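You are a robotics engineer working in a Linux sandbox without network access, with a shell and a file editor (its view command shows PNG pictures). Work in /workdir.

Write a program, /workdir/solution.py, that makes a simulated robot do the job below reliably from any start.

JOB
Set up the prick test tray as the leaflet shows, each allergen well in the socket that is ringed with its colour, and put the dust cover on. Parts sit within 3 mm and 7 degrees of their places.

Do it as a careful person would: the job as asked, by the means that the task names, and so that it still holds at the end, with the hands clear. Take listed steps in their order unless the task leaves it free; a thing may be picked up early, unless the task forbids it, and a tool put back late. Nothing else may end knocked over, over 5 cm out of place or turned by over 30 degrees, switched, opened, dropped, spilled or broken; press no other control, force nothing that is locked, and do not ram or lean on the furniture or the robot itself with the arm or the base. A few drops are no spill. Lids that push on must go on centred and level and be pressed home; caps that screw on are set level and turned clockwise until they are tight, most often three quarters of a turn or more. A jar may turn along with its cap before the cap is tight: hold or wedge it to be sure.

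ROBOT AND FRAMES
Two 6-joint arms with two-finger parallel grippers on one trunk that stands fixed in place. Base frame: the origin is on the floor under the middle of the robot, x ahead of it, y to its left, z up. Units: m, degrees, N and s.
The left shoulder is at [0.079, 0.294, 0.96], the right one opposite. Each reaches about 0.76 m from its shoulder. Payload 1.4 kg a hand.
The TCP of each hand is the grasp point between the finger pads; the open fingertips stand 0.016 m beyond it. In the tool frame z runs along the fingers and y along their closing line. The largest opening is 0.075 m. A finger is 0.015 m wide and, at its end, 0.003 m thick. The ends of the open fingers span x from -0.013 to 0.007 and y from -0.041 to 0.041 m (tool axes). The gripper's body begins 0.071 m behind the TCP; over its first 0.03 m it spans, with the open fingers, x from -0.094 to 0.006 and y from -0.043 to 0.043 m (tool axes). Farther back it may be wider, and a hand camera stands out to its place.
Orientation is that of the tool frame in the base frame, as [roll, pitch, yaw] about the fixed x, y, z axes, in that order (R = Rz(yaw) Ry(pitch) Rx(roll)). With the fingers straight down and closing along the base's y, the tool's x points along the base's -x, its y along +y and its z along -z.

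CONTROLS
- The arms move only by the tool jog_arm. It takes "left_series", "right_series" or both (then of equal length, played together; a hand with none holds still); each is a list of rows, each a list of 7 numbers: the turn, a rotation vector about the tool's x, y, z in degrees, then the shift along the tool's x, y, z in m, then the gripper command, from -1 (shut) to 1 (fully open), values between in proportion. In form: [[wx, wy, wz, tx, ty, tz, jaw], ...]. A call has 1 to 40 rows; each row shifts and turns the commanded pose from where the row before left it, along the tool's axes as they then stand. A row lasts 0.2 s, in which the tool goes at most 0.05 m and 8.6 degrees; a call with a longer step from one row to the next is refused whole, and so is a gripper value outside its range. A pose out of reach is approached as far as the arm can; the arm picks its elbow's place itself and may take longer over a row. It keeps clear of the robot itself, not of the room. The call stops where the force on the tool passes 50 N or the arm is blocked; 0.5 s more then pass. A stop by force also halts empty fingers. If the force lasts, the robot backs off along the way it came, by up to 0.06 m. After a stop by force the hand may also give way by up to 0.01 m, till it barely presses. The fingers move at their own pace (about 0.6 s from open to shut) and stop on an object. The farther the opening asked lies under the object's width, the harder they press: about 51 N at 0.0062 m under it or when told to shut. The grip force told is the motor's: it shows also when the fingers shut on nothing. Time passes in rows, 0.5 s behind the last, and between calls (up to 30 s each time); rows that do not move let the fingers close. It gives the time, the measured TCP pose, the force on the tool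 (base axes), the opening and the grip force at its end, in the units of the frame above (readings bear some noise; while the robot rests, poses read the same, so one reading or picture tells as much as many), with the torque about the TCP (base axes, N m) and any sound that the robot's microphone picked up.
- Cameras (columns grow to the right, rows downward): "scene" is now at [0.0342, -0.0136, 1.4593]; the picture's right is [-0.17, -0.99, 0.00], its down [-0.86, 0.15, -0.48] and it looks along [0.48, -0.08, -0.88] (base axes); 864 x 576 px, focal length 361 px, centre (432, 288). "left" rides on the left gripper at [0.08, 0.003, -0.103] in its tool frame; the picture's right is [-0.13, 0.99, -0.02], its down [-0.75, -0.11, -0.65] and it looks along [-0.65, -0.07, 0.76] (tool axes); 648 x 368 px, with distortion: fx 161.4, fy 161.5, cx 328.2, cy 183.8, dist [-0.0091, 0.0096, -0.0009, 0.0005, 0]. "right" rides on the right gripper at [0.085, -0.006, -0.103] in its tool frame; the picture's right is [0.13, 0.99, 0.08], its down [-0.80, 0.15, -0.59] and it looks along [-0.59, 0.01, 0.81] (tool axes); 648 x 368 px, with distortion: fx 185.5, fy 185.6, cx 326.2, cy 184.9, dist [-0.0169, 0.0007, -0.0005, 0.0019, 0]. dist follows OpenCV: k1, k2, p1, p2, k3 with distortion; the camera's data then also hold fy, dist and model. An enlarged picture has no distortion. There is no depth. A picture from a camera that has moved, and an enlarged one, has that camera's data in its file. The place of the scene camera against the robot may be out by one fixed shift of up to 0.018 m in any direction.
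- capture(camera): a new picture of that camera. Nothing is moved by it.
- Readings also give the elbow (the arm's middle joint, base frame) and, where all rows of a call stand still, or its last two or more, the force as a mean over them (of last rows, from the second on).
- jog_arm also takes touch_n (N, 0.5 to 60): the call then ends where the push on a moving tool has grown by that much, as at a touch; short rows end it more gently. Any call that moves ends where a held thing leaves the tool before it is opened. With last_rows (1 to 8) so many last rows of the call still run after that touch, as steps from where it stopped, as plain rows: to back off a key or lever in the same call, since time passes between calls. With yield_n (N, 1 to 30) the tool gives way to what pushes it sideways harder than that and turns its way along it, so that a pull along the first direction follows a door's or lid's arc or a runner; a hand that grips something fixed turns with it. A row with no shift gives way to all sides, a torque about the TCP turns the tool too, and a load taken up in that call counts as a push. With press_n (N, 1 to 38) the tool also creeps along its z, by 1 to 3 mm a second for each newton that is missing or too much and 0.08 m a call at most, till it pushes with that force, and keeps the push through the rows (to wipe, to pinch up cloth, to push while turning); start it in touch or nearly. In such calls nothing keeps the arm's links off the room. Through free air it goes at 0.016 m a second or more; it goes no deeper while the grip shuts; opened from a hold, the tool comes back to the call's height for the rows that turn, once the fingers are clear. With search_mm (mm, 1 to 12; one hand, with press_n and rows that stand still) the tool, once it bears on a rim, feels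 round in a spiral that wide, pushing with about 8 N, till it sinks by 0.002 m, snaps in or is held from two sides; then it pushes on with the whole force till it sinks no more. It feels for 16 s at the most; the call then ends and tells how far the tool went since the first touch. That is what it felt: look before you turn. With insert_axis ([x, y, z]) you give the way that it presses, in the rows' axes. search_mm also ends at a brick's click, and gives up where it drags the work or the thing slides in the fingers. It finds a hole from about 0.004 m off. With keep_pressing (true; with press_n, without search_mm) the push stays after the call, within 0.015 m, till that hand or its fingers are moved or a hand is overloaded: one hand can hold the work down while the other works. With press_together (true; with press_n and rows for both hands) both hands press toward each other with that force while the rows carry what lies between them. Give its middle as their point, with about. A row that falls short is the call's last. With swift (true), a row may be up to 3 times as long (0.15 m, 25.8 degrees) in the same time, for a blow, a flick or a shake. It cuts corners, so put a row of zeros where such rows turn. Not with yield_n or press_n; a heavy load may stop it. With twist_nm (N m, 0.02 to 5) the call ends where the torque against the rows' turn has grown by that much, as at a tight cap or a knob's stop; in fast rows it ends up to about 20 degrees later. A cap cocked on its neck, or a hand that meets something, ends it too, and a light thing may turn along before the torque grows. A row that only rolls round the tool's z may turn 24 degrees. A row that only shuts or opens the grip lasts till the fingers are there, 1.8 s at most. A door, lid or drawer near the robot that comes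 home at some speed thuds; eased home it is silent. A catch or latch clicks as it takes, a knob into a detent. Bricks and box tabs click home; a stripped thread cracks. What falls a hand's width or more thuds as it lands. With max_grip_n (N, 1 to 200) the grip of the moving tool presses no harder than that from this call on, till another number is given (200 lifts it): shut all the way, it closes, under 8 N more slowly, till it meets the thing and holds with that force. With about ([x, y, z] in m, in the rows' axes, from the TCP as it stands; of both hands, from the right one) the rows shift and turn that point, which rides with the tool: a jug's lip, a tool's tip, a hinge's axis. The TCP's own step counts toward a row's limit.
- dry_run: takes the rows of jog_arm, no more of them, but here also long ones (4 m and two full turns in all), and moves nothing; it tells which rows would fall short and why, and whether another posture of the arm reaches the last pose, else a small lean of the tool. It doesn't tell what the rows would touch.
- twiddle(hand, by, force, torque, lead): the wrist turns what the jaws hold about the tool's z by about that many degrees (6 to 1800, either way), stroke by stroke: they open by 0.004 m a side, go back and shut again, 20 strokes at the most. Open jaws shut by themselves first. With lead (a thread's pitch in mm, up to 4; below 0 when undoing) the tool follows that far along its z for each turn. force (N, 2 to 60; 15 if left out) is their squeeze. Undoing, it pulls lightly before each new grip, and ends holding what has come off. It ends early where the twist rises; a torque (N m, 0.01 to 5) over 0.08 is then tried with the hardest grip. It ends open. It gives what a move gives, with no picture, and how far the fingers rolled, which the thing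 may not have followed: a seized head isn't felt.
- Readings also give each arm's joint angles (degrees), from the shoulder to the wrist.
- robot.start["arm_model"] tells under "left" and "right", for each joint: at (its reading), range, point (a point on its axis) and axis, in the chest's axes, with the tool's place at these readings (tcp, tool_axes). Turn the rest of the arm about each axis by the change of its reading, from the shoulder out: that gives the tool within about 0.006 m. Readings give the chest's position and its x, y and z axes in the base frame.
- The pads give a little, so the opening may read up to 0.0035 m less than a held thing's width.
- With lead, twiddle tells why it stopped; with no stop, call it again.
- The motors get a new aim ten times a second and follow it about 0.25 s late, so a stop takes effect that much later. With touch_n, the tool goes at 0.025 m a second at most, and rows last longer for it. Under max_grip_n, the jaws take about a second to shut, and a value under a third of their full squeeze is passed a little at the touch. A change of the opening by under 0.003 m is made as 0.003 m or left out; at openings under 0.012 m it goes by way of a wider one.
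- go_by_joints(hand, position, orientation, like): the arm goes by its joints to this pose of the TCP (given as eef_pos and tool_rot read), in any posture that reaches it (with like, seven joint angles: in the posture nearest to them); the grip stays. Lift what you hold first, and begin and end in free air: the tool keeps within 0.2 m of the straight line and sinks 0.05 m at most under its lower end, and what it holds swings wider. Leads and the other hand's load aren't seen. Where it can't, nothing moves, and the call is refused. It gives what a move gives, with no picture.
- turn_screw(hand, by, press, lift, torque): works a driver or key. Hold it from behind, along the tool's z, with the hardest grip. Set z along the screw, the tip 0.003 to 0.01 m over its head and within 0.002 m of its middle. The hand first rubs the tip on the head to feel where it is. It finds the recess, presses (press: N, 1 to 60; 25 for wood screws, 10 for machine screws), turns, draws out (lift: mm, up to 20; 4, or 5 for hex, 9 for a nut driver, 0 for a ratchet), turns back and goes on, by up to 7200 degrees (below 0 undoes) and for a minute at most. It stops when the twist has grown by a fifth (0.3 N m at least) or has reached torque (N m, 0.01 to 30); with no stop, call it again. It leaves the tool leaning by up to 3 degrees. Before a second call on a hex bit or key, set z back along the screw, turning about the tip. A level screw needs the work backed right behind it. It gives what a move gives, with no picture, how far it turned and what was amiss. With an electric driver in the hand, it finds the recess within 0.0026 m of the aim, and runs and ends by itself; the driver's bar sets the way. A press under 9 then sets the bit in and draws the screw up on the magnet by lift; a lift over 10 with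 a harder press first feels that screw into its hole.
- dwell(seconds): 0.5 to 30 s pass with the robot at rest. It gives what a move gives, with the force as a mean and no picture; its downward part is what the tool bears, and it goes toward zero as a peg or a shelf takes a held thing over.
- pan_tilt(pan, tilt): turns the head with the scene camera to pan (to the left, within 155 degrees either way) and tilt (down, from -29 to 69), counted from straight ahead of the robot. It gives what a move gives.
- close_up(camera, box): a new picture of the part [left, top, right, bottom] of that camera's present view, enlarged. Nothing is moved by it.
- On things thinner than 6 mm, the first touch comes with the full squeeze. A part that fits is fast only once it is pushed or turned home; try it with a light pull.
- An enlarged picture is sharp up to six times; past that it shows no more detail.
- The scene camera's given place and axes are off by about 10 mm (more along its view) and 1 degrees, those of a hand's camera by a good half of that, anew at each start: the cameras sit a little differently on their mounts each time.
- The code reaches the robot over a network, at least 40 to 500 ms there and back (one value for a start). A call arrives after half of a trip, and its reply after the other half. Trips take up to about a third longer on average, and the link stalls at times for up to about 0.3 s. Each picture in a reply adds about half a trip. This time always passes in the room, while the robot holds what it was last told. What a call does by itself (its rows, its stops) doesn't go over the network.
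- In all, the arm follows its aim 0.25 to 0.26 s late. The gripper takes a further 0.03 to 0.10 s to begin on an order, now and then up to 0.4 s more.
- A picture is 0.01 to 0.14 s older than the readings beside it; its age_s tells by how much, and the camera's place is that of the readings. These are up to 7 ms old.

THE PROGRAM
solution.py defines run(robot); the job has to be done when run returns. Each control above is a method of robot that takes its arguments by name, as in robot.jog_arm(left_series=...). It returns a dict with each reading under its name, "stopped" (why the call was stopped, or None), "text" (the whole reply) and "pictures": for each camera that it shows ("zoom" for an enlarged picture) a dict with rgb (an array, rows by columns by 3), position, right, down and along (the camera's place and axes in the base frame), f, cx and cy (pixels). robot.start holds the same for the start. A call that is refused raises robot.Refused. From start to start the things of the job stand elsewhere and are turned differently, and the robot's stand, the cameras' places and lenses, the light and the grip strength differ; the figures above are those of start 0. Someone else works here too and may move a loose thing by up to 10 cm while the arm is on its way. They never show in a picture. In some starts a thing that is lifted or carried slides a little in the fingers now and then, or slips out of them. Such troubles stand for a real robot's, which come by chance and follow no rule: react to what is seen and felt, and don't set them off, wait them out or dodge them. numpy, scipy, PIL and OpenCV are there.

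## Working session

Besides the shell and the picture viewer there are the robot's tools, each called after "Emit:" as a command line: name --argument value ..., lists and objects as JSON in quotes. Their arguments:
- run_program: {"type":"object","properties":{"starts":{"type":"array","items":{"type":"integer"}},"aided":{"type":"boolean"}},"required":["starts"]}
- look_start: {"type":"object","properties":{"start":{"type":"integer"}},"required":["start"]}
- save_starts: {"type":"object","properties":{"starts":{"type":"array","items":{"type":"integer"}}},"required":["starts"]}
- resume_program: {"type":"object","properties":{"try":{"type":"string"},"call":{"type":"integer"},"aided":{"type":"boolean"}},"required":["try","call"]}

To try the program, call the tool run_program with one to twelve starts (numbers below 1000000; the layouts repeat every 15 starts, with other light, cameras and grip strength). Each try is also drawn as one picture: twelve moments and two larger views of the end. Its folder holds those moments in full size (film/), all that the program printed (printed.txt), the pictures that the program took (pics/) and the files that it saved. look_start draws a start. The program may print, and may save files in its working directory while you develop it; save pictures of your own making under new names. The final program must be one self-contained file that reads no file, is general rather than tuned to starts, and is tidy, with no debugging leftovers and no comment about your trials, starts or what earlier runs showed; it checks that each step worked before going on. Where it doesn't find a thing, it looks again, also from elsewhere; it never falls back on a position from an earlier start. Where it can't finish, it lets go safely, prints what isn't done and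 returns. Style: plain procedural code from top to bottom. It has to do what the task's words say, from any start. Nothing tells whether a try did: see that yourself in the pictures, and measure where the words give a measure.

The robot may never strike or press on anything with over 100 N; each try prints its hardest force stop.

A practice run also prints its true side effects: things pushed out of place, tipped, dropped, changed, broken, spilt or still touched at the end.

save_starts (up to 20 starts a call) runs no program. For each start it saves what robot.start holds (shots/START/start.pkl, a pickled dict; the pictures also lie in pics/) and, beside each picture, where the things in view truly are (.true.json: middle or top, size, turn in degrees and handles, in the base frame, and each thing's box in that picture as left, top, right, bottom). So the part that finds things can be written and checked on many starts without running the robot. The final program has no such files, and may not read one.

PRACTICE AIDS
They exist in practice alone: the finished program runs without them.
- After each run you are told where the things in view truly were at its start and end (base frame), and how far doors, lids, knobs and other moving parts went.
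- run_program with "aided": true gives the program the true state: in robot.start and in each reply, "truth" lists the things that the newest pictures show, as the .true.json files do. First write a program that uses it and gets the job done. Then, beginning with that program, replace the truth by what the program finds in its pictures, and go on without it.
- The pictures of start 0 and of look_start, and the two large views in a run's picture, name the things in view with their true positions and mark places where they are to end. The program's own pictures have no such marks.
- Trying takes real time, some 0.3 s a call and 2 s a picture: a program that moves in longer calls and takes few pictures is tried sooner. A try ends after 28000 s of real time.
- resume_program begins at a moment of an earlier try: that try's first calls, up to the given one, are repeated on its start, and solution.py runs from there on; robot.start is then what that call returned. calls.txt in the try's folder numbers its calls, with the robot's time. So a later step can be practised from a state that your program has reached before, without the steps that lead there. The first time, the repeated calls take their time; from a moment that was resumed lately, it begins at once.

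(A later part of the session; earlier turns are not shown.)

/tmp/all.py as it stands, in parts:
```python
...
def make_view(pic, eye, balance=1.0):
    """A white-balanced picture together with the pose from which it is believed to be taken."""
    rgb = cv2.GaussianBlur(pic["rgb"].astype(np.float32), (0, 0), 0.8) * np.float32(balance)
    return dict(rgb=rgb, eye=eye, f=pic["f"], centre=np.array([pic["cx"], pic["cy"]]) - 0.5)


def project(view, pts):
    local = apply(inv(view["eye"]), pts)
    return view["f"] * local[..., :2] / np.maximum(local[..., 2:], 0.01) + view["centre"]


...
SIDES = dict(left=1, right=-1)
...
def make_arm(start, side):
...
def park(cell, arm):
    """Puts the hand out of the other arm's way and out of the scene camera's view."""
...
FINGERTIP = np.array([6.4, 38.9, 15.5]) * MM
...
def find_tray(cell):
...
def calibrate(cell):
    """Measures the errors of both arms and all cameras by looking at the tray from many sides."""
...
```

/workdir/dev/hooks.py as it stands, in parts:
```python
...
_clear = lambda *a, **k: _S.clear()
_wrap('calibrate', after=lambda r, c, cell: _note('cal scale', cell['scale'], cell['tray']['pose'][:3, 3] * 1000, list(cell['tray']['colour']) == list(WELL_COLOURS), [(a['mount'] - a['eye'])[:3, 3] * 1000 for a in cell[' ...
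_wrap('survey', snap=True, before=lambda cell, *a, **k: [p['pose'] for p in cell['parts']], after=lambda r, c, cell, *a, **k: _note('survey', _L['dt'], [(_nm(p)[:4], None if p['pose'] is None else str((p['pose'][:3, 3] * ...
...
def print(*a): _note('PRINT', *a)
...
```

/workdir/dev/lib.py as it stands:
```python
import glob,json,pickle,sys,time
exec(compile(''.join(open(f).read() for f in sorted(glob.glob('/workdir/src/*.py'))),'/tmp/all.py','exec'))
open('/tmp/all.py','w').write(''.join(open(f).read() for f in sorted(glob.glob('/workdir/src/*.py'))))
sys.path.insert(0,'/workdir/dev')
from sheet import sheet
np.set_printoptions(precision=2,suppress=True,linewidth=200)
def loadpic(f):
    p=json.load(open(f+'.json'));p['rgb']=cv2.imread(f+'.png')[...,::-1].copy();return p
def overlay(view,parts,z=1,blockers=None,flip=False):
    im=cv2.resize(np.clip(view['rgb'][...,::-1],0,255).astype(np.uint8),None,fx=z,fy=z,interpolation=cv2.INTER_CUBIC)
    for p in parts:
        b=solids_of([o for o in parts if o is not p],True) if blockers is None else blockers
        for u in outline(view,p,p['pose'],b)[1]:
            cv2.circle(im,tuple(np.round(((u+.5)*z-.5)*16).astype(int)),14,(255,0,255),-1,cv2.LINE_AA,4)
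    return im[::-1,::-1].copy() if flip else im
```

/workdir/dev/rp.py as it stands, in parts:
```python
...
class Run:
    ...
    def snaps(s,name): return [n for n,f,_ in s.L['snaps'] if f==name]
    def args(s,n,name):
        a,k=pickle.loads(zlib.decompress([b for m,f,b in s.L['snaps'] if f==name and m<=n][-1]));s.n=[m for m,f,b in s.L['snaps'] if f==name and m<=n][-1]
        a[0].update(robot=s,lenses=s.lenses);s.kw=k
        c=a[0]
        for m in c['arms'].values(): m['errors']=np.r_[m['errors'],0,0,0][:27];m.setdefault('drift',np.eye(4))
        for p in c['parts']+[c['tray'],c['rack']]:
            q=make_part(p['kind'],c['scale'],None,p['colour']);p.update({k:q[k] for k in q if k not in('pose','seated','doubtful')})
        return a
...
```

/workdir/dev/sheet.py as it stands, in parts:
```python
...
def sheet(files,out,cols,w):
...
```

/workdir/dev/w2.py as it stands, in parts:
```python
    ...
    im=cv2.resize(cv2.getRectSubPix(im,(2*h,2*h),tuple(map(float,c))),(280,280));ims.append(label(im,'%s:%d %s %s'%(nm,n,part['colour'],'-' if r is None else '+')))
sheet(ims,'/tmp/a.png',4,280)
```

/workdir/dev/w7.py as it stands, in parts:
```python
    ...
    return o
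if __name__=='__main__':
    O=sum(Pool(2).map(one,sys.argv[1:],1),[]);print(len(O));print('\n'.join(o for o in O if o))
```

Emit:
run_program --starts '[60,61,64,65,66,69,70,71]' --aided true

```text
start 60: the program ran to its end; ended at 1444 s after 651 calls; force stops 0; side effects: none; picture: runs/024_start60/film.png
truly, at the start (base frame, m): allergen well middle [0.539, 0.105, 0.762], turned -69.0 degrees; allergen well middle [0.306, -0.134, 0.754], turned -170.0 degrees; allergen well middle [0.282, 0.036, 0.754], turned -37.0 degrees; allergen well middle [0.432, 0.141, 0.762], turned -104.0 degrees; allergen well middle [0.495, 0.148, 0.762], turned 77.0 degrees; allergen well middle [0.536, 0.262, 0.745], turned 13.0 degrees; allergen well middle [0.364, 0.172, 0.762], turned -63.0 degrees; allergen well middle [0.594, 0.163, 0.762], turned -143.0 degrees; allergen well middle [0.439, 0.195, 0.762], turned 36.0 degrees; allergen well middle [0.491, 0.208, 0.762], turned -84.0 degrees; guide plate middle [0.395, -0.052, 0.768], turned -93.0 degrees; twin applicator middle [0.422, -0.202, 0.771], turned -172.0 degrees; twin applicator middle [0.456, -0.197, 0.771], turned -172.0 degrees; twin applicator middle [0.489, -0.192, 0.771], turned -172.0 degrees; twin applicator middle [0.523, -0.188, 0.771], turned -172.0 degrees; twin applicator middle [0.557, -0.183, 0.771], turned -172.0 degrees
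truly, at the end (base frame, m): allergen well middle [0.535, 0.031, 0.767], turned -117.0 degrees; allergen well middle [0.539, -0.003, 0.767], turned 154.0 degrees; allergen well middle [0.545, -0.036, 0.767], turned -26.0 degrees; allergen well middle [0.549, -0.071, 0.767], turned -76.0 degrees; allergen well middle [0.554, -0.104, 0.767], turned -104.0 degrees; allergen well middle [0.497, 0.025, 0.767], turned -4.0 degrees; allergen well middle [0.502, -0.009, 0.767], turned -27.0 degrees; allergen well middle [0.507, -0.042, 0.767], turned 87.0 degrees; allergen well middle [0.512, -0.076, 0.767], turned -43.0 degrees; allergen well middle [0.517, -0.11, 0.767], turned -168.0 degrees; guide plate middle [0.525, -0.04, 0.785], turned -81.0 degrees; twin applicator middle [0.536, -0.108, 0.788], turned -82.0 degrees; twin applicator middle [0.531, -0.074, 0.788], turned 98.0 degrees; twin applicator middle [0.516, 0.028, 0.788], turned 100.0 degrees; twin applicator middle [0.521, -0.005, 0.788], turned -84.0 degrees; twin applicator middle [0.527, -0.04, 0.788], turned -82.0 degrees
['black well: it slipped out of the fingers', 'white well: it slipped out of the fingers', 'plate: it slipped out of the fingers', 'applicator: it slipped out of the fingers', 'applicator: it slid in the fingers', 'applicator: it slid in the fingers', 'applicator: it slid in the fingers', 'The tray is set up and covered.'] calls 651 real 1717 cpu 202 MB 279

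start 61: the program ran to its end; ended at 1470 s after 619 calls; force stops 0; side effects: none; picture: runs/024_start61/film.png
truly, at the start (base frame, m): allergen well middle [0.308, 0.118, 0.764], turned -82.0 degrees; allergen well middle [0.627, 0.316, 0.747], turned 175.0 degrees; allergen well middle [0.606, 0.174, 0.764], turned -117.0 degrees; allergen well middle [0.291, 0.02, 0.756], turned 126.0 degrees; allergen well middle [0.55, 0.167, 0.764], turned 7.0 degrees; allergen well middle [0.288, 0.212, 0.756], turned -9.0 degrees; allergen well middle [0.504, 0.163, 0.764], turned 171.0 degrees; allergen well middle [0.599, 0.122, 0.763], turned -111.0 degrees; allergen well middle [0.491, 0.223, 0.764], turned 100.0 degrees; allergen well middle [0.619, -0.006, 0.763], turned 112.0 degrees; guide plate middle [0.366, -0.004, 0.77], turned 99.0 degrees; twin applicator middle [0.39, -0.152, 0.773], turned -3.0 degrees; twin applicator middle [0.426, -0.152, 0.773], turned -179.0 degrees; twin applicator middle [0.461, -0.153, 0.773], turned 179.0 degrees; twin applicator middle [0.497, -0.154, 0.773], turned 179.0 degrees; twin applicator middle [0.532, -0.154, 0.773], turned 179.0 degrees
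truly, at the end (base frame, m): allergen well middle [0.545, 0.07, 0.769], turned -80.0 degrees; allergen well middle [0.543, -0.001, 0.769], turned 171.0 degrees; allergen well middle [0.543, -0.037, 0.769], turned 126.0 degrees; allergen well middle [0.542, -0.073, 0.769], turned 100.0 degrees; allergen well middle [0.505, 0.071, 0.769], turned -130.0 degrees; allergen well middle [0.504, 0.035, 0.769], turned -72.0 degrees; allergen well middle [0.503, 0.0, 0.769], turned -100.0 degrees; allergen well middle [0.503, -0.036, 0.769], turned 30.0 degrees; allergen well middle [0.502, -0.072, 0.769], turned 142.0 degrees; guide plate middle [0.524, 0.0, 0.788], turned 88.0 degrees; twin applicator middle [0.526, 0.035, 0.791], turned -91.0 degrees; twin applicator middle [0.526, 0.07, 0.791], turned -91.0 degrees; twin applicator middle [0.522, -0.073, 0.791], turned -93.0 degrees; twin applicator middle [0.522, -0.037, 0.791], turned 88.0 degrees; twin applicator middle [0.523, -0.002, 0.791], turned -92.0 degrees; dust cover middle [0.525, -0.001, 0.801], turned 89.0 degrees
['brown well: it slipped out of the fingers', 'applicator: it does not lie as it was seen', 'applicator: it does not lie as it was seen', 'applicator: it does not lie as it was seen', 'applicator: it slipped out of the fingers', 'cover: it slipped out of the fingers', 'The tray is set up and covered.'] calls 619 real 1699 cpu 191 MB 262

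start 64: the program ran to its end; ended at 1574 s after 640 calls; force stops 0; side effects: none; picture: runs/024_start64/film.png
truly, at the start (base frame, m): allergen well middle [0.491, 0.201, 0.769], turned 140.0 degrees; allergen well middle [0.328, 0.184, 0.769], turned 102.0 degrees; allergen well middle [0.307, 0.216, 0.769], turned -96.0 degrees; allergen well middle [0.306, 0.159, 0.769], turned -2.0 degrees; allergen well middle [0.561, 0.08, 0.769], turned -12.0 degrees; allergen well middle [0.223, 0.195, 0.753], turned 100.0 degrees; allergen well middle [0.535, 0.207, 0.769], turned 111.0 degrees; allergen well middle [0.24, 0.256, 0.761], turned 116.0 degrees; allergen well middle [0.443, 0.248, 0.769], turned 16.0 degrees; allergen well middle [0.538, 0.279, 0.769], turned -32.0 degrees; guide plate middle [0.372, -0.019, 0.775], turned 87.0 degrees; twin applicator middle [0.394, -0.154, 0.777], turned -171.0 degrees; twin applicator middle [0.427, -0.149, 0.777], turned -171.0 degrees; twin applicator middle [0.459, -0.144, 0.777], turned 9.0 degrees; twin applicator middle [0.492, -0.139, 0.777], turned -171.0 degrees; twin applicator middle [0.525, -0.134, 0.777], turned -171.0 degrees
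truly, at the end (base frame, m): allergen well middle [0.501, 0.074, 0.774], turned -132.0 degrees; allergen well middle [0.506, 0.042, 0.774], turned 125.0 degrees; allergen well middle [0.511, 0.009, 0.774], turned -109.0 degrees; allergen well middle [0.516, -0.024, 0.774], turned 44.0 degrees; allergen well middle [0.465, 0.069, 0.774], turned -162.0 degrees; allergen well middle [0.47, 0.036, 0.774], turned 13.0 degrees; allergen well middle [0.475, 0.003, 0.774], turned 81.0 degrees; allergen well middle [0.48, -0.03, 0.774], turned -56.0 degrees; allergen well middle [0.485, -0.063, 0.774], turned -108.0 degrees; guide plate middle [0.493, 0.006, 0.792], turned 99.0 degrees; twin applicator middle [0.488, 0.039, 0.794], turned -81.0 degrees; twin applicator middle [0.504, -0.061, 0.794], turned -82.0 degrees; twin applicator middle [0.497, -0.027, 0.794], turned 99.0 degrees; twin applicator middle [0.493, 0.007, 0.794], turned -81.0 degrees; twin applicator middle [0.482, 0.07, 0.794], turned -81.0 degrees; dust cover middle [0.492, 0.006, 0.804], turned -81.0 degrees
['red well: it slipped out of the fingers', 'black well: it slipped out of the fingers', 'black well: it slid in the fingers', 'black well: it slid in the fingers', 'plate: it slipped out of the fingers', 'applicator: it slipped out of the fingers', 'The tray is set up and covered.'] calls 640 real 1809 cpu 192 MB 284

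start 65: the program ran to its end; ended at 191 s after 113 calls; force stops 0; side effects: none; picture: runs/024_start65/film.png
truly, at the start (base frame, m): allergen well middle [0.239, 0.11, 0.774], turned -67.0 degrees; allergen well middle [0.41, 0.119, 0.774], turned -9.0 degrees; allergen well middle [0.575, -0.018, 0.758], turned 97.0 degrees; allergen well middle [0.554, 0.221, 0.758], turned -89.0 degrees; allergen well middle [0.543, -0.094, 0.774], turned 36.0 degrees; allergen well middle [0.253, 0.251, 0.766], turned -126.0 degrees; allergen well middle [0.232, -0.034, 0.766], turned -95.0 degrees; allergen well middle [0.217, 0.052, 0.766], turned -76.0 degrees; allergen well middle [0.316, 0.08, 0.774], turned -136.0 degrees; allergen well middle [0.468, 0.27, 0.766], turned 83.0 degrees; guide plate middle [0.337, -0.051, 0.78], turned 96.0 degrees; twin applicator middle [0.35, -0.186, 0.782], turned -175.0 degrees; twin applicator middle [0.383, -0.183, 0.782], turned -175.0 degrees; twin applicator middle [0.416, -0.18, 0.782], turned -175.0 degrees; twin applicator middle [0.449, -0.177, 0.782], turned 2.0 degrees; twin applicator middle [0.482, -0.174, 0.782], turned -175.0 degrees
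truly, at the end (base frame, m): allergen well middle [0.239, 0.11, 0.774], turned -67.0 degrees; allergen well middle [0.41, 0.119, 0.774], turned -9.0 degrees; allergen well middle [0.575, -0.018, 0.758], turned 97.0 degrees; allergen well middle [0.554, 0.221, 0.758], turned -89.0 degrees; allergen well middle [0.543, -0.094, 0.774], turned 36.0 degrees; allergen well middle [0.253, 0.251, 0.766], turned -126.0 degrees; allergen well middle [0.232, -0.034, 0.766], turned -95.0 degrees; allergen well middle [0.217, 0.052, 0.766], turned -76.0 degrees; allergen well middle [0.316, 0.08, 0.774], turned -136.0 degrees; allergen well middle [0.468, 0.27, 0.766], turned 83.0 degrees; guide plate middle [0.337, -0.051, 0.78], turned 96.0 degrees; twin applicator middle [0.35, -0.186, 0.782], turned -175.0 degrees; twin applicator middle [0.383, -0.183, 0.782], turned -175.0 degrees; twin applicator middle [0.416, -0.18, 0.782], turned -175.0 degrees; twin applicator middle [0.449, -0.177, 0.782], turned 2.0 degrees; twin applicator middle [0.482, -0.174, 0.782], turned -175.0 degrees
['getting ready: the right arm could not be measure', 'getting ready: the right arm could not be measure', 'Not done: the whole job'] calls 113 real 200 cpu 20 MB 206

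start 66: the program ran to its end; ended at 1969 s after 814 calls; force stops 0; side effects: none; picture: runs/024_start66/film.png
truly, at the start (base frame, m): allergen well middle [0.402, 0.167, 0.76], turned 8.0 degrees; allergen well middle [0.554, 0.154, 0.76], turned 51.0 degrees; allergen well middle [0.613, 0.301, 0.744], turned 173.0 degrees; allergen well middle [0.466, 0.269, 0.76], turned 119.0 degrees; allergen well middle [0.473, 0.305, 0.752], turned -13.0 degrees; allergen well middle [0.331, 0.164, 0.76], turned 0.0 degrees; allergen well middle [0.546, 0.311, 0.752], turned 44.0 degrees; allergen well middle [0.554, 0.246, 0.76], turned 70.0 degrees; allergen well middle [0.61, 0.019, 0.76], turned -128.0 degrees; allergen well middle [0.494, 0.151, 0.76], turned -120.0 degrees; guide plate middle [0.389, 0.045, 0.766], turned 91.0 degrees; twin applicator middle [0.388, -0.115, 0.769], turned 176.0 degrees; twin applicator middle [0.422, -0.117, 0.769], turned 176.0 degrees; twin applicator middle [0.455, -0.12, 0.769], turned 176.0 degrees; twin applicator middle [0.489, -0.122, 0.769], turned 176.0 degrees; twin applicator middle [0.522, -0.125, 0.769], turned 176.0 degrees
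truly, at the end (base frame, m): allergen well middle [0.543, 0.084, 0.765], turned 14.0 degrees; allergen well middle [0.54, 0.051, 0.765], turned -170.0 degrees; allergen well middle [0.537, 0.017, 0.765], turned 158.0 degrees; allergen well middle [0.534, -0.016, 0.765], turned 49.0 degrees; allergen well middle [0.532, -0.049, 0.765], turned 78.0 degrees; allergen well middle [0.506, 0.087, 0.765], turned -131.0 degrees; allergen well middle [0.503, 0.054, 0.765], turned 90.0 degrees; allergen well middle [0.5, 0.02, 0.765], turned 119.0 degrees; allergen well middle [0.497, -0.013, 0.765], turned 113.0 degrees; allergen well middle [0.495, -0.046, 0.765], turned -104.0 degrees; guide plate middle [0.518, 0.018, 0.783], turned 85.0 degrees; twin applicator middle [0.519, 0.019, 0.785], turned -93.0 degrees; twin applicator middle [0.52, 0.052, 0.785], turned 83.0 degrees; twin applicator middle [0.515, -0.015, 0.785], turned -94.0 degrees; twin applicator middle [0.523, 0.085, 0.785], turned 85.0 degrees; twin applicator middle [0.515, -0.048, 0.785], turned -92.0 degrees
['brown well: it slipped out of the fingers', 'brown well: it slipped out of the fingers', 'pink well: it slipped out of the fingers', 'pink well: the hand could not get to it', 'applicator: it slipped out of the fingers', 'cover: it did not go into its seat', 'The tray is set up and covered.'] calls 814 real 2423 cpu 262 MB 275

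start 69: the program ran to its end; ended at 1264 s after 585 calls; force stops 0; side effects: none; picture: runs/024_start69/film.png
truly, at the start (base frame, m): allergen well middle [0.539, 0.08, 0.765], turned -172.0 degrees; allergen well middle [0.654, 0.157, 0.765], turned -44.0 degrees; allergen well middle [0.326, 0.174, 0.757], turned 53.0 degrees; allergen well middle [0.347, 0.13, 0.765], turned -90.0 degrees; allergen well middle [0.428, 0.04, 0.765], turned 116.0 degrees; allergen well middle [0.613, 0.029, 0.765], turned 26.0 degrees; allergen well middle [0.424, 0.101, 0.765], turned -16.0 degrees; allergen well middle [0.586, 0.048, 0.765], turned 156.0 degrees; allergen well middle [0.352, -0.06, 0.765], turned -79.0 degrees; allergen well middle [0.395, 0.149, 0.765], turned 34.0 degrees; guide plate middle [0.416, -0.124, 0.772], turned -79.0 degrees; twin applicator middle [0.441, -0.257, 0.774], turned -179.0 degrees; twin applicator middle [0.475, -0.256, 0.774], turned -179.0 degrees; twin applicator middle [0.51, -0.255, 0.774], turned -179.0 degrees; twin applicator middle [0.545, -0.255, 0.774], turned -179.0 degrees; twin applicator middle [0.58, -0.254, 0.774], turned -179.0 degrees
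truly, at the end (base frame, m): allergen well middle [0.584, -0.034, 0.771], turned -138.0 degrees; allergen well middle [0.584, -0.069, 0.771], turned -141.0 degrees; allergen well middle [0.585, -0.104, 0.771], turned 87.0 degrees; allergen well middle [0.587, -0.138, 0.771], turned -76.0 degrees; allergen well middle [0.587, -0.173, 0.771], turned 114.0 degrees; allergen well middle [0.546, -0.035, 0.771], turned -18.0 degrees; allergen well middle [0.546, -0.069, 0.771], turned 38.0 degrees; allergen well middle [0.547, -0.104, 0.771], turned 142.0 degrees; allergen well middle [0.548, -0.139, 0.771], turned -177.0 degrees; allergen well middle [0.549, -0.174, 0.771], turned 104.0 degrees; guide plate middle [0.566, -0.104, 0.789], turned -89.0 degrees; twin applicator middle [0.566, -0.034, 0.792], turned 91.0 degrees; twin applicator middle [0.566, -0.104, 0.792], turned -89.0 degrees; twin applicator middle [0.568, -0.137, 0.792], turned -90.0 degrees; twin applicator middle [0.566, -0.068, 0.792], turned 92.0 degrees; twin applicator middle [0.569, -0.175, 0.792], turned -89.0 degrees
['blue well: it slipped out of the fingers', 'pink well: it slipped out of the fingers', 'pink well: it does not lie as it was seen', 'applicator: it does not lie as it was seen', 'cover: it slipped out of the fingers', 'The tray is set up and covered.'] calls 585 real 1494 cpu 158 MB 265

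start 70: the program ran to its end; ended at 3078 s after 1100 calls; force stops 0; side effects: none; picture: runs/024_start70/film.png
truly, at the start (base frame, m): allergen well middle [0.506, 0.017, 0.769], turned 60.0 degrees; allergen well middle [0.435, 0.217, 0.769], turned -93.0 degrees; allergen well middle [0.486, 0.191, 0.769], turned -101.0 degrees; allergen well middle [0.266, 0.264, 0.753], turned 0.0 degrees; allergen well middle [0.382, 0.13, 0.769], turned -49.0 degrees; allergen well middle [0.281, 0.181, 0.769], turned -111.0 degrees; allergen well middle [0.194, 0.008, 0.761], turned -102.0 degrees; allergen well middle [0.377, 0.226, 0.769], turned -37.0 degrees; allergen well middle [0.446, 0.149, 0.769], turned 100.0 degrees; allergen well middle [0.217, 0.218, 0.769], turned 105.0 degrees; guide plate middle [0.303, -0.028, 0.776], turned 97.0 degrees; twin applicator middle [0.317, -0.179, 0.778], turned -174.0 degrees; twin applicator middle [0.352, -0.175, 0.778], turned -174.0 degrees; twin applicator middle [0.387, -0.171, 0.778], turned 3.0 degrees; twin applicator middle [0.421, -0.168, 0.778], turned -174.0 degrees; twin applicator middle [0.456, -0.164, 0.778], turned -174.0 degrees
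truly, at the end (base frame, m): allergen well middle [0.441, 0.055, 0.775], turned 122.0 degrees; allergen well middle [0.444, 0.02, 0.775], turned -177.0 degrees; allergen well middle [0.448, -0.014, 0.775], turned 127.0 degrees; allergen well middle [0.451, -0.048, 0.775], turned 58.0 degrees; allergen well middle [0.455, -0.083, 0.775], turned -48.0 degrees; allergen well middle [0.402, 0.052, 0.775], turned -106.0 degrees; allergen well middle [0.405, 0.017, 0.775], turned 136.0 degrees; allergen well middle [0.409, -0.018, 0.775], turned 78.0 degrees; allergen well middle [0.413, -0.053, 0.775], turned -51.0 degrees; allergen well middle [0.417, -0.087, 0.775], turned 80.0 degrees; guide plate middle [0.428, -0.016, 0.793], turned 96.0 degrees; twin applicator middle [0.421, 0.054, 0.796], turned -86.0 degrees; twin applicator middle [0.17, 0.076, 0.748], turned -78.0 degrees; twin applicator middle [0.425, 0.018, 0.796], turned 95.0 degrees; twin applicator middle [0.429, -0.016, 0.796], turned -85.0 degrees; twin applicator middle [0.434, -0.086, 0.796], turned -84.0 degrees
le "solution.py", line 1821, in f
    if _L['n'] > _L.get('limit', 850): raise SystemError('call limit')
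                                       ^^^^^^^^^^^^^^^^^^^^^^^^^^^^^^^
SystemError: call limit

['red well: it slipped out of the fingers', 'red well: it slid in the fingers', 'yellow well: it slipped out of the fingers', 'plate: it slipped out of the fingers', 'applicator: it slipped out of the fingers', 'applicator: it does not lie as it was seen', 'applicator: it does not lie as it was seen', 'applicator: it does not lie as it was seen'] calls 1101 real 3686 cpu 924 MB 344

start 71: the program ran to its end; ended at 1484 s after 619 calls; force stops 0; side effects: none; picture: runs/024_start71/film.png
truly, at the start (base frame, m): allergen well middle [0.59, 0.077, 0.771], turned -84.0 degrees; allergen well middle [0.283, -0.17, 0.763], turned -155.0 degrees; allergen well middle [0.658, -0.012, 0.771], turned -14.0 degrees; allergen well middle [0.446, 0.227, 0.763], turned 101.0 degrees; allergen well middle [0.446, 0.1, 0.771], turned -120.0 degrees; allergen well middle [0.611, 0.039, 0.771], turned 171.0 degrees; allergen well middle [0.397, 0.242, 0.763], turned -12.0 degrees; allergen well middle [0.493, 0.219, 0.763], turned -124.0 degrees; allergen well middle [0.604, 0.149, 0.771], turned -48.0 degrees; allergen well middle [0.298, -0.071, 0.754], turned 83.0 degrees; guide plate middle [0.417, -0.063, 0.778], turned -108.0 degrees; twin applicator middle [0.378, -0.216, 0.78], turned 166.0 degrees; twin applicator middle [0.412, -0.225, 0.78], turned 166.0 degrees; twin applicator middle [0.447, -0.234, 0.78], turned 166.0 degrees; twin applicator middle [0.481, -0.242, 0.78], turned 166.0 degrees; twin applicator middle [0.515, -0.251, 0.78], turned 166.0 degrees
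truly, at the end (base frame, m): allergen well middle [0.578, -0.038, 0.777], turned -99.0 degrees; allergen well middle [0.569, -0.072, 0.777], turned -27.0 degrees; allergen well middle [0.561, -0.105, 0.777], turned 103.0 degrees; allergen well middle [0.552, -0.14, 0.777], turned 31.0 degrees; allergen well middle [0.544, -0.174, 0.777], turned -49.0 degrees; allergen well middle [0.54, -0.028, 0.777], turned 159.0 degrees; allergen well middle [0.531, -0.062, 0.777], turned -52.0 degrees; allergen well middle [0.522, -0.096, 0.777], turned 155.0 degrees; allergen well middle [0.514, -0.13, 0.777], turned 32.0 degrees; allergen well middle [0.506, -0.164, 0.777], turned -68.0 degrees; guide plate middle [0.542, -0.101, 0.796], turned -103.0 degrees; twin applicator middle [0.557, -0.033, 0.798], turned -107.0 degrees; twin applicator middle [0.541, -0.102, 0.798], turned -104.0 degrees; twin applicator middle [0.55, -0.068, 0.798], turned -107.0 degrees; twin applicator middle [0.533, -0.136, 0.798], turned 77.0 degrees; twin applicator middle [0.524, -0.17, 0.798], turned -105.0 degrees
['orange well: it slipped out of the fingers', 'white well: it slipped out of the fingers', 'purple well: it slipped out of the fingers', 'applicator: it slid in the fingers', 'applicator: it slipped out of the fingers', 'applicator: it does not lie as it was seen', 'cover: it slipped out of the fingers', 'The tray is set up and covered.'] calls 619 real 1713 cpu 205 MB 290
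```

```bash
cd /workdir/dev; cat ../src/60_calibrate.py; head -c 1500 ../runs/024_start65/log.txt
```

```text
# ---------------------------------------------------------------- measuring the arms' errors

FINGERTIP = np.array([6.4, 38.9, 15.5]) * MM


def hand_view(cell, arm, pts, border):
    """A close-up from the hand's camera of the points and a border round them."""
    eye = true_tool(arm) @ arm["eye"]
    around = np.vstack([pts + way * border for way in spokes(8) @ eye[:3, :3].T])
    return make_view(enlarged(cell, arm["side"], eye, around), eye, arm["balance"])


def corners_of(part, place=None):
    return apply(part["pose"] if place is None else place, np.vstack(part["corners"]))


def sees(arm, tools, pts):
    """From which tool poses the points are in the hand camera's picture and clear of the fingers."""
    seen = swept(np.linalg.inv(tools @ arm["eye"]), pts)
    across, down = np.moveaxis(seen[..., :2] / np.maximum(seen[..., 2:], 0.01), -1, 0)
    clear = (down < -0.05) | (np.abs(across) > 0.5 + down)
    return ((np.abs(across) < 1.3) & (np.abs(down) < 0.8)).all(1) & (clear.mean(1) > 0.85)


def viewpoints(cell, arm, heights, count):
    """Tool poses high over the mat, as unlike as can be, from which the hand's camera sees the whole tray."""
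    tray, mat, rng = cell["tray"], cell["mat"], np.random.default_rng(0)
    draws = rng.uniform((-130, -20, -0.2, -0.28, 0.13), (130, 45, 0.14, 0.28, 0.2), (5000, 5))
    tools = np.array([mat["pose"] @ tool_pose(yaw, lean, pos) for yaw, lean, *pos in draws])
    tools = tools[joint_margin(joints_for(arm, tools)) > 14]
    away = (tools @ arm["eye"])[:, :3, 3] - tray["pose"][:3, 3]
    good = sees(arm, tools, corners_of(tray)) & (unit(away)[:, 2] > 0.6)
    good[good] = clearance(heights, swept(tools[good], hand_points(arm, FULL_GAP))) == len(MARGINS)
    tools, joints = tools[good], joints_for(arm, tools[good]) * (2, 1.5, 1, 1, 1.5, 0.7)
    middles = (np.linalg.inv(tools @ arm["eye"]) @ tray["pose"])[:, :3, 3]
    chosen = [np.argmin(np.linalg.norm(middles - (0, -0.09, 0.22), axis=1))]
    while len(chosen) < count:
        chosen.append(np.argmax(np.linalg.norm(joints[:, None] - joints[chosen], axis=2).min(1)))
    tour = [chosen.pop(0)]
    while chosen:
        tour.append(chosen.pop(np.argmin(np.linalg.norm(joints[chosen] - joints[tour[-1]], axis=1))))
    return tools[tour]


def sight_tray(cell, arm, rough):
    """The tray's pose as the hand's camera sees it, or None. With rough, it may be far from where it is expected."""
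    tray = cell["tray"]
    view = hand_view(cell, arm, corners_of(tray), 0.05 if rough else 0.02)
    way = unit(tray["pose"][:3, 3] - view["eye"][:3, 3])
    steps = range(-3, 4) if rough else range(-1, 2)
    guesses = [shift(*way * depth * 0.011) @ tray["pose"] @ spin(yaw * 2.5) for depth in steps for yaw in steps]
    blockers = hand_solids(arm, arm["gap"], true_tool(arm))
    place, score = locate([view], tray, guesses, blockers, 0.07 if rough else 0.03, [8, 8, 8, 30, 30, 30],
                          tries=4, grain=2 * MM)
    place, score = refine([view], tray, place, blockers, [8, 8, 8, 30, 30, 30])
    if score < 0.5:
        return None
    if rough:
        arm["balance"] = arm["balance"] * white_balance(view, tray, place)
    seen = inv(view["eye"]) @ place
    return dict(joints=arm["joints"], loads=gravity_loads(arm, arm["joints"]), play=arm["play"],
                seen=pose(seen[:3, :3], seen[:3, 3] / tray["mm"]))


def fit_errors(cell, sightings):
    """Finds the arms' errors, the tray's place and the kit's size that make all sightings agree."""
    tray = cell["tray"]
    data = [(cell["arms"][side], *(np.array([s[key] for s in seen]) for key in ("joints", "loads", "play", "seen")))
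            for side, seen in sightings.items() if seen]

    def misfit(x):
        out = [x[5:], (x[:5] - cell["first_guess"]) / (0.015, 0.015, 0.015, 1.0, 0.025)]
        for (arm, joints, loads, play, seen), errors in zip(data, x[5:].reshape(len(data), -1) * ERROR_SIZES):
            seen = seen.copy()
            seen[:, :3, 3] *= x[4] * MM
            eyes = camera_at(arm, joints, loads, play, errors)
            miss = inv(shift(*x[:3]) @ spin(x[3])) @ eyes @ seen
            misread = (eyes @ inv(arm["mount"]) - link_frames(arm, joints)[-1])[:, :3, 3].mean(0)
            out += [miss[:, :3, 3].ravel() / MM, np.degrees(turn_vec(miss)).ravel() / 0.25, misread / (8 * MM)]
        return np.concatenate(out)

    x = np.concatenate([cell["first_guess"]] + [np.zeros(len(ERROR_SIZES))] * len(data))
    x = least_squares(misfit, x, x_scale="jac").x
    for (arm, *_), errors in zip(data, x[5:].reshape(len(data), -1) * ERROR_SIZES):
        arm["errors"] = errors
    set_tray(cell, x[4], shift(*x[:3]) @ spin(x[3]), tray["colour"])


def set_tray(cell, scale, place, colours):
    cell["scale"], cell["tray"] = scale, make_part("tray", scale, place, colours)
    cell["mat"] = make_part("mat", scale, place @ shift(*np.array([-60, -15, -22.3]) * scale * MM))
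    cell["rack"] = make_part("rack", scale, place @ shift(*np.array([-60, -155, 3.7]) * scale * MM))


def find_tray(cell):
    robot = cell["robot"]
    for pan, tilt in ((0, 60), (20, 55), (-20, 55)):
        robot.pan_tilt(pan=pan, tilt=tilt)
        pic = robot.capture(camera="scene")["pictures"]["scene"]
        eye = camera_pose(pic)
        _, scale, place = spot_tray(make_view(pic, eye))
        tray = make_part("tray", scale, place)
        pic = enlarged(cell, "scene", eye, corners_of(tray))
        place, score = locate([make_view(pic, eye)], tray, [place @ spin(a) for a in (0, -2, 2)], [], 0.04,
                              [1, 1, 3, 20, 20, 30], grain=1.5 * MM)
        if score > 0.5:
            tray["pose"], cell["balance"] = place, white_balance(make_view(pic, eye), tray, place)
            colours = ring_colours(make_view(pic, eye, cell["balance"]), tray)
            ratio = (eye[2, 3] - BENCH_GUESS) / (eye[2, 3] - place[2, 3])
            middle, yaw = eye[:3, 3] + (place[:3, 3] - eye[:3, 3]) * ratio, heading(place[:, 0])
            set_tray(cell, scale * ratio, shift(*middle) @ spin(yaw), colours)
            cell.update(eye=eye, first_guess=np.r_[middle, yaw, scale * ratio])
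            return
    raise Mishap("the tray was not found")


def fingertip_shift(arm, pics):
    """How far the open fingertips lie from where the camera's data put them; None if the pictures don't tell.

    The pictures have different backgrounds, so what is dark in all of them is finger."""
    view = make_view(pics[0], arm["mount"])
    light = cv2.GaussianBlur(np.max([p["rgb"].max(2) / np.percentile(p["rgb"], 85) for p in pics], axis=0), (0, 0), 1)
    tips, ways = FINGERTIP * [(1, 1, 1), (1, -1, 1)], []
    for tip in tips:
        ahead = unit(np.cross(tip - arm["mount"][:3, 3], (0, -1, 0)))
        along, across = np.meshgrid(np.arange(12, -20, -0.1), np.arange(-14, 14, 0.1), indexing="ij")
        pts = tip + (along[..., None] * ahead + across[..., None] * (0, 1, 0)) * MM
        patch = sample(light, project(view, pts))
        dark = (patch < np.percentile(patch, (4, 60)).mean()).astype(np.uint8)
        _, labels, stats, _ = cv2.connectedComponentsWithStats(cv2.morphologyEx(dark, cv2.MORPH_OPEN, np.ones((7, 7))))
        if len(stats) < 2:
            return None
        finger = labels == 1 + np.argmax(stats[1:, cv2.CC_STAT_AREA])
        end = finger & (along > along[finger].max() - 1.5)
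        if along[end].max() > 11 or np.ptp(across[end]) > 6:
            return None
        ways.append(unit(pts[end].mean(0) - arm["mount"][:3, 3]))
    ranges = np.linalg.lstsq(np.c_[ways[0], -ways[1]], tips[0] - tips[1], rcond=None)[0]
    return arm["mount"][:3, 3] + ranges @ ways / 2 - tips.mean(0)


def place_scene_camera(cell, pic):
    """Corrects the scene camera's pose by the tray, whose place the arms have measured."""
    tray, view = cell["tray"], make_view(pic, cell["eye"], cell["balance"])
    eye, (*middle, yaw, scale) = view["eye"][:3, 3], cell["first_guess"]
    guess = shift(*eye + (middle - eye) * cell["scale"] / scale) @ spin(yaw)
    place, _ = refine([view], tray, guess, [], [3, 3, 3, 20, 20, 20], reach=4 * MM)
    cell["eye"] = tray["pose"] @ inv(place) @ view["eye"]


def calibrate(cell):
    """Measures the errors of both arms and all cameras by looking at the tray from many sides."""
    tray_pic = enlarged(cell, "scene", cell["eye"], corners_of(cell["tray"]))
    sightings = {side: [] for side in SIDES}
    for side, arm in cell["arms"].items():
        heights, pics, shifts = height_map(cell, [], 0.105), [], []
        for tool in viewpoints(cell, arm, heights, 9):
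            travel(cell, arm, tool, heights)
            sighting = sight_tray(cell, arm, len(sightings[side]) < 3)
            if sighting:
                sightings[side].append(sighting)
                fit_errors(cell, sightings)
            if len(shifts) < 2 or np.linalg.norm(shifts[-1] - shifts[-2]) > 0.7 * MM:
                pics.append(enlarged(cell, side, arm["mount"], block_corners(0.007, 0, 0.012, 0.052, 0, 0.016)))
                found = fingertip_shift(arm, pics)
                shifts += [] if found is None else [found]
        if len(sightings[side]) < 5 or not shifts:
            raise Mishap(f"the {side} arm could not be measured")
        arm["eye"] = shift(*-shifts[-1]) @ arm["mount"]
        park(cell, arm)
    place_scene_camera(cell, tray_pic)
  56 PRINT getting ready: the right arm could not be measured
 111 PRINT getting ready: the right arm could not be measured
 113 PRINT Not done: the whole job
```

View /workdir/runs/024_start65/film.png

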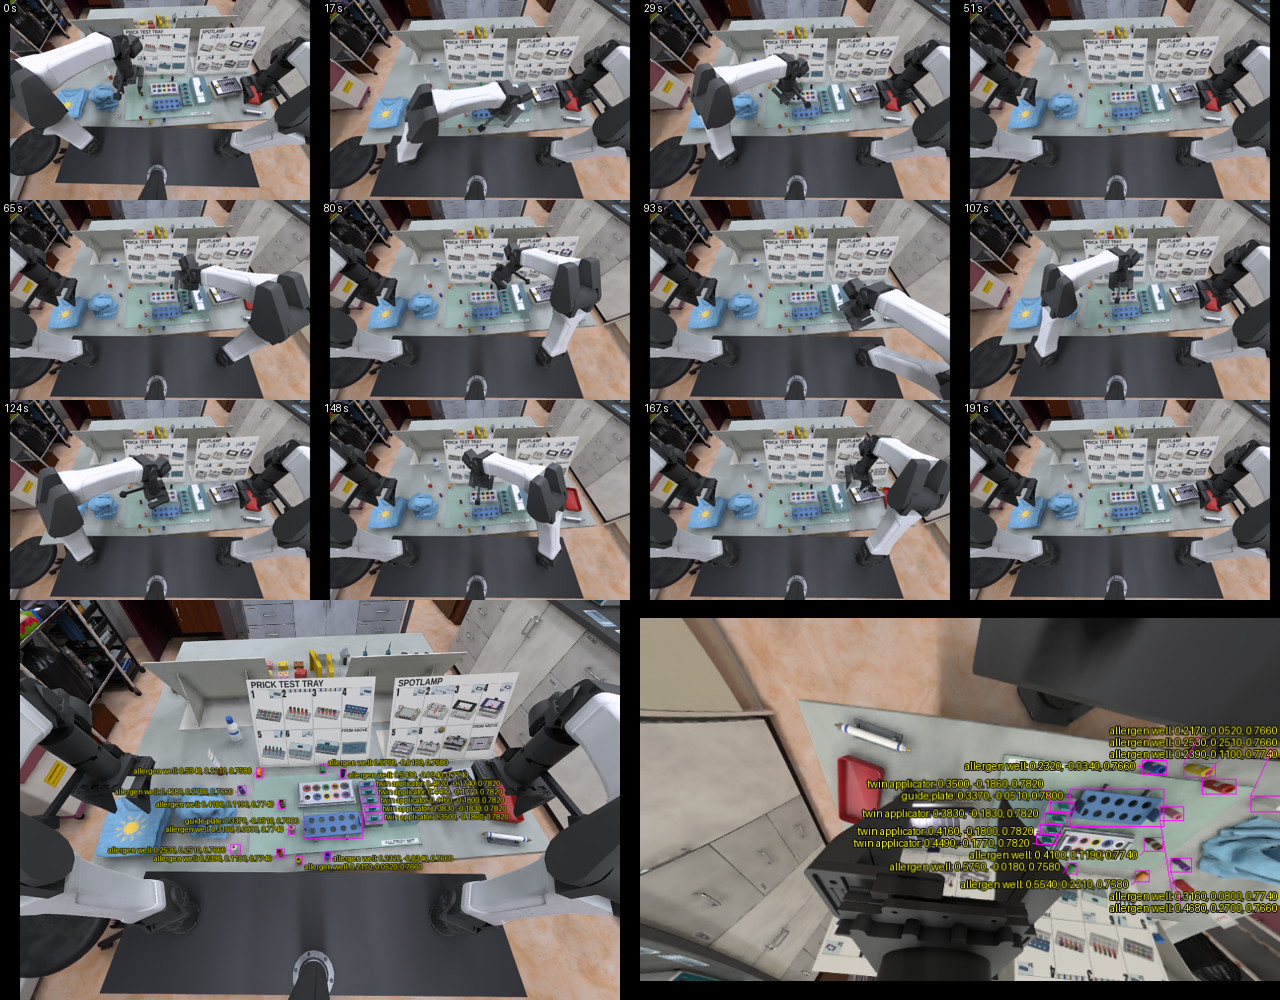

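```bash
cd /workdir/dev; cat > c8.py <<'E'
"""replay calibration of a run: scores and fingertip results"""
from rp import *
def replay(d,show=False):
    R=Run(d);R.n=0;st=R.L['start']
    cell=dict(robot=R,lenses=R.lenses,arms={s:make_arm(st,s) for s in SIDES},parts=[],obstacles=[],leaflet=180)
    out=[];ims=[];of,os_=lib.fingertip_shift,lib.sight_tray
    def f(arm,pics):
        r=of(arm,pics);out.append((arm['side'][0],'tip',None if r is None else (r*1000).round(1)))
        if arm['side']==show:
            v=make_view(pics[-1],arm['mount']);im=overlay(v,[],1)
            for u in project(v,FINGERTIP*[(1,1,1),(1,-1,1)]): cv2.circle(im,tuple(int(x) for x in u),4,(255,0,255),1)
            ims.append(im)
        return r
    def s(cell,arm,rough):
        r=os_(cell,arm,rough);out.append((arm['side'][0],'tray',r is not None));return r
    lib.fingertip_shift,lib.sight_tray=f,s
    try:
        for a in cell['arms'].values(): park(cell,a)
        find_tray(cell);calibrate(cell)
    except Mishap as e: print(e)
    lib.fingertip_shift,lib.sight_tray=of,os_
    if show: sheet(ims[:6],'/tmp/a.png',3,420)
    return cell,out
if __name__=='__main__':
    cell,out=replay(sys.argv[1],sys.argv[2]);print(out)
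    for a in cell['arms'].values(): print(a['mount'].round(3))
E
python3 c8.py 024_start65 right
```

```text
the right arm could not be measured
[('l', 'tray', True), ('l', 'tip', None), ('l', 'tray', True), ('l', 'tip', array([ 4.6, -1.4, -0.9])), ('l', 'tray', True), ('l', 'tip', array([ 4.6, -1.4, -0.8])), ('l', 'tray', True), ('l', 'tray', True), ('l', 'tray', True), ('l', 'tray', True), ('l', 'tray', True), ('l', 'tray', True), ('r', 'tray', True), ('r', 'tip', None), ('r', 'tray', True), ('r', 'tip', None), ('r', 'tray', True), ('r', 'tip', None), ('r', 'tray', True), ('r', 'tip', None), ('r', 'tray', True), ('r', 'tip', None), ('r', 'tray', True), ('r', 'tip', None), ('r', 'tray', True), ('r', 'tip', None), ('r', 'tray', True), ('r', 'tip', None), ('r', 'tray', True), ('r', 'tip', None)]
[[-0.16 -0.78 -0.6   0.08]
 [ 0.99 -0.16 -0.06  0.01]
 [-0.05 -0.6   0.8  -0.1 ]
 [ 0.    0.    0.    1.  ]]
[[ 0.15 -0.81 -0.56  0.08]
 [ 0.99  0.13  0.08 -0.  ]
 [ 0.01 -0.56  0.82 -0.1 ]
 [ 0.    0.    0.    1.  ]]
```

View /tmp/a.png

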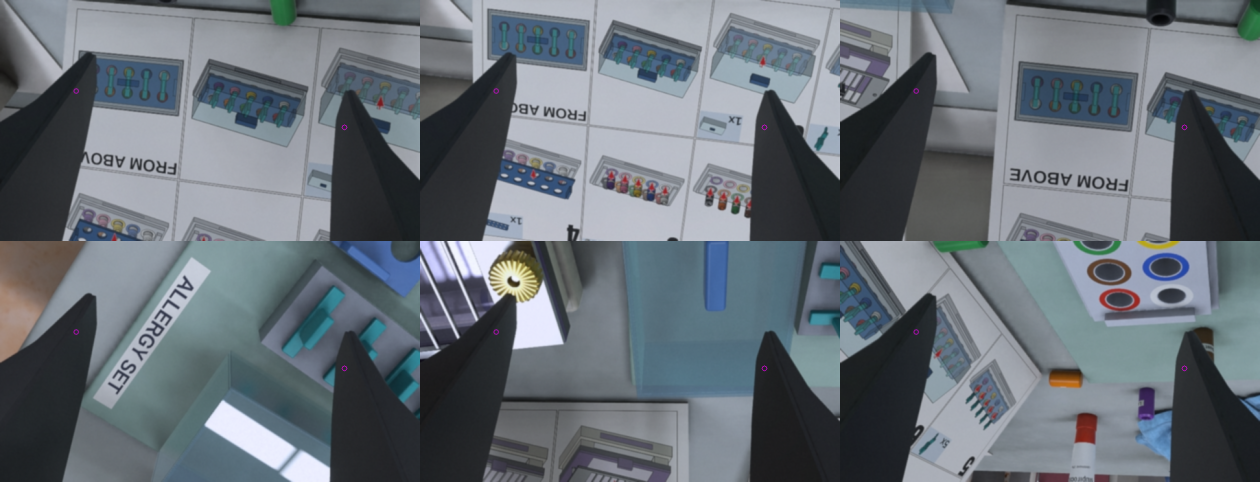

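```bash
cd /workdir/dev; grep -h 'cal scale' ../runs/0{18,19,21,23,24}_*/log.txt | sed 's/array//g; s/cal scale//' | sort -u | cut -c1-130
```

```text
  50  0.93 [459.7 -44.3 773.2] True [([-4.3,  1.9,  9.7]), ([-8.2,  2.4,  4.8])]
  50  0.93 [522.2  20.6 765.2] True [([-6. ,  6.1, -7.8]), ([ 5.4, -2. ,  4. ])]
  50  0.94 [406.  -63.7 780.5] True [([ 11.1,   0.7, -15.2]), ([10.5,  0.8, -3. ])]
  50  0.94 [498.   13.5 762.4] True [([-1.2, -1. , -7.1]), ([-4. ,  2.6,  2.1])]
  50  0.94 [499.6  18.7 761.2] True [([-4.8, -3. ,  1.9]), ([ 2.6,  0.6, -5.5])]
  50  0.94 [500.2  20.4 761. ] True [([-1.2, -1. , -7.1]), ([-4. ,  2.6,  2.1])]
  50  0.95 [408.2 -58.6 780.1] True [([ 11.1,   0.7, -15.2]), ([10.5,  0.8, -3. ])]
  50  0.95 [522.3 -42.5 771. ] True [([  7.4,   0.9, -10.4]), ([-0.1, -3.8, -1.9])]
  50  0.96 [515.1 -26.6 768.5] True [([  7.4,   0.9, -10.5]), ([-0. , -3.8, -1.9])]
  50  0.97 [ 564.6 -106.6  770. ] True [([ 1.7,  2.1, -9.3]), ([-3.6, -3.6,  2.5])]
  50  0.97 [429.1 -17.9 769.2] True [([ 0. , -3.8, -1.4]), ([2.8, 1.5, 5. ])]
  50  0.97 [431.8 -19.1 774. ] True [([-8.1, -6.8, -0.7]), ([-1.2, -0.3, -2. ])]
  50  0.97 [432.1 -19.3 774. ] True [([-8.3, -6.8, -0.6]), ([-1.2, -0.3, -2. ])]
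  50  0.99 [480.3   1.6 777.1] True [([ 5.3,  1.5, -6.6]), ([ 6.5,  2.4, -2.9])]
  50  0.99 [480.6   1.6 777. ] True [([ 5.2,  1.5, -6.6]), ([ 6.5,  2.4, -2.9])]
  50  0.99 [502.9 206.8 761.3] True [([ 5.8,  2. , -5. ]), ([ 4.9,  3.7, -1. ])]
  50  0.99 [526.7  -5.3 762.7] True [([1.1, 3.5, 0.1]), ([-0.3, -2.1,  6.2])]
  50  1.00 [477.7  38.9 781.5] True [([ 4.8,  1.7, -5.6]), ([ 1.9,  1.6, -6.9])]
  51  0.92 [494.    7.5 771. ] True [([ 2.1,  1.3, -5.3]), ([-4.7, -6.5,  6.4])]
  51  0.93 [496.2  -4.2 770.3] True [([1.8, 1. , 0.8]), ([-6.5,  2.3, -0.3])]
  51  0.93 [522.5  15.4 760.2] True [([-1.9, -4.5,  8.9]), ([ 5.5,  2.7, -4.5])]
  51  0.95 [429.6 -85.7 758.5] True [([ 0.8, -4.7,  1.4]), ([ 0.3, -9.8, 10.2])]
  51  0.95 [520.9 -42.2 769.2] True [([-18.4,  -3.6,   4.7]), ([ 5. ,  0.4, -3.2])]
  51  0.95 [521.8 -40.5 772. ] True [([-7.3,  0.3,  1.4]), ([-0.9,  4.6, -2.9])]
  51  0.96 [430.5 -90.3 764.3] True [([ 0.8, -4.6,  1.3]), ([ 0.2, -9.8, 10.2])]
  51  0.96 [503.3  54.5 773.8] True [([-3. , -2.4,  2. ]), ([-1.5,  3.2,  6.3])]
  51  0.97 [ 563.1 -106.4  767.7] True [([ 2.2, -3. ,  1.6]), ([ 4.1, -5.9, -2. ])]
  51  0.97 [ 565.3 -106.2  771.8] True [([-14.3,  -0.2,   1.3]), ([ 2.2,  4.1, -4.1])]
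  51  0.98 [543.5 -91.3 774.1] True [([-5.1,  4.3, -1.3]), ([ 8.7, -0.8,  0.3])]
  51  0.99 [502.6 207.1 762. ] True [([ 5.8,  2. , -4.9]), ([ 4.9,  3.7, -1. ])]
  51  0.99 [527.1  -2.8 765.7] True [([-2.1,  2.6, -2.1]), ([-2.3,  6.6,  1.6])]
  51  1.00 [479.3  37.  780.1] True [([ 4.2, -1.3, -1.9]), ([-4.2, -0.8, -2.2])]
  52  0.93 [520.6  19.  765.5] True [([-6.3,  1.4,  2.8]), ([ 3.4, -1.1, -9.3])]
  52  0.94 [408.4 -70.1 782.7] True [([-3.8, -0.8, -4.7]), ([ 4.7, -1.9, -9.9])]
  52  0.98 [ 541.7 -100.7  774. ] True [([ 1.6, -0.1, -7.5]), ([-10.2,   2. ,  11.5])]
  52  1.00 [472.7  39.7 780. ] True [([ 4.2, -1.3, -2. ]), ([-4.1, -0.8, -2.3])]
  53  0.96 [502.9  54.5 774.9] True [([-3. , -2.4,  2. ]), ([-1.4,  3.2,  6.2])]
  53  0.97 [427.7 -15.4 774.7] True [([  4.9,   0.9, -10.1]), ([ 1.7, -1.6, -0.8])]
  54  0.96 [500.3  54.4 779.7] True [([-0.1,  5.9, -3.1]), ([-2.4, -1.6,  0.4])]
```

```bash
cd /workdir/dev; cat > q.py <<'E'
from rp import *
X=[]
for d in sorted(glob.glob('/workdir/runs/02[134]_*')):
    R=Run(os.path.basename(d))
    if not R.snaps('survey'): continue
    cell=R.args(R.snaps('survey')[0],'survey')[0]
    for a in cell['arms'].values(): X.append(np.r_[(a['eye']-a['mount'])[:3,3],a['errors'][21:24],np.degrees(a['errors'][18:21])/1000]*1000)
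X=np.array(X);print(len(X),'sd',X.std(0).round(1))
for k in range(3):
    p=np.polyfit(X[:,k],X[:,3+k],1);print(k,p.round(2),'res',(X[:,3+k]-np.polyval(p,X[:,k])).std().round(1),'diff',(X[:,3+k]-X[:,k]).mean().round(1),(X[:,3+k]-X[:,k]).std().round(1))
E
python3 q.py; cat c7.py
```

```text
46 sd [5.7 3.4 5.5 5.5 2.7 3.7 0.4 0.3 0.2]
0 [0.94 0.05] res 0.8 diff 0.1 0.9
1 [ 0.78 -0.36] res 0.7 diff -0.4 1.0
2 [ 0.65 -2.03] res 1.1 diff -2.5 2.2
from rp import *
np.set_printoptions(precision=1)
SC=[];_r=lib.refine
def rf(v,p,*a,**k):
    r=_r(v,p,*a,**k)
    if p['kind']=='tray': SC.append(r[1])
    return r
lib.refine=rf
for name in sys.argv[1:]:
    R=Run(name);R.n=0;st=dict(R.L['start'],pictures=R.lenses)
    new=dict(robot=R,lenses=R.lenses,arms={s:make_arm(st,s) for s in SIDES},parts=[],obstacles=[],leaflet=180)
    t=time.process_time()
    for arm in new['arms'].values(): park(new,arm)
    find_tray(new);calibrate(new)
    print(name,'cpu',round(time.process_time()-t),new['tray']['pose'][:3,3]*1000,round(new['scale'],3),[(np.degrees(a['errors'][3:5]),a['errors'][24:]*1000) for a in new['arms'].values()])
    E={s:[] for s in SIDES};low=0;t=time.process_time();cnt=0
    for n in [m for p in R.snaps('put') for m in [[h for h in R.snaps('sight_hold') if h>p][:1]] for m in m]:
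        cell,arm,target=R.args(n,'sight_hold');SC.clear();cnt+=1
        d=lib.sight_hold(cell,arm,target)
        if max(SC,default=0)<.5: low+=1;continue
        loc=inv(cell['tray']['pose'])@target
        if np.linalg.norm(loc[:2,3])>.09: continue
        X=inv(true_tool(arm)@arm['eye'])@d@target;k=new['scale']/cell['scale'];X[:3,3]*=k;loc[:3,3]*=k
        b=dict(new['arms'][arm['side']],joints=arm['joints'],play=arm['play'])
        E[arm['side']].append(np.r_[(d@target-target)[:3,3],(true_tool(b)@b['eye']@X-new['tray']['pose']@loc)[:3,3]]*1000)
    for s,e in E.items():
        if e: e=np.array(e);print('  ',s,len(e),'old rms',np.sqrt((e[:,:3]**2).mean(0)),'new',np.sqrt((e[:,3:]**2).mean(0)),'max',np.linalg.norm(e[:,:3],axis=1).max().round(1),np.linalg.norm(e[:,3:],axis=1).max().round(1))
    print('   low',low,'of',cnt,'cpu each',round((time.process_time()-t)/cnt,2))
```

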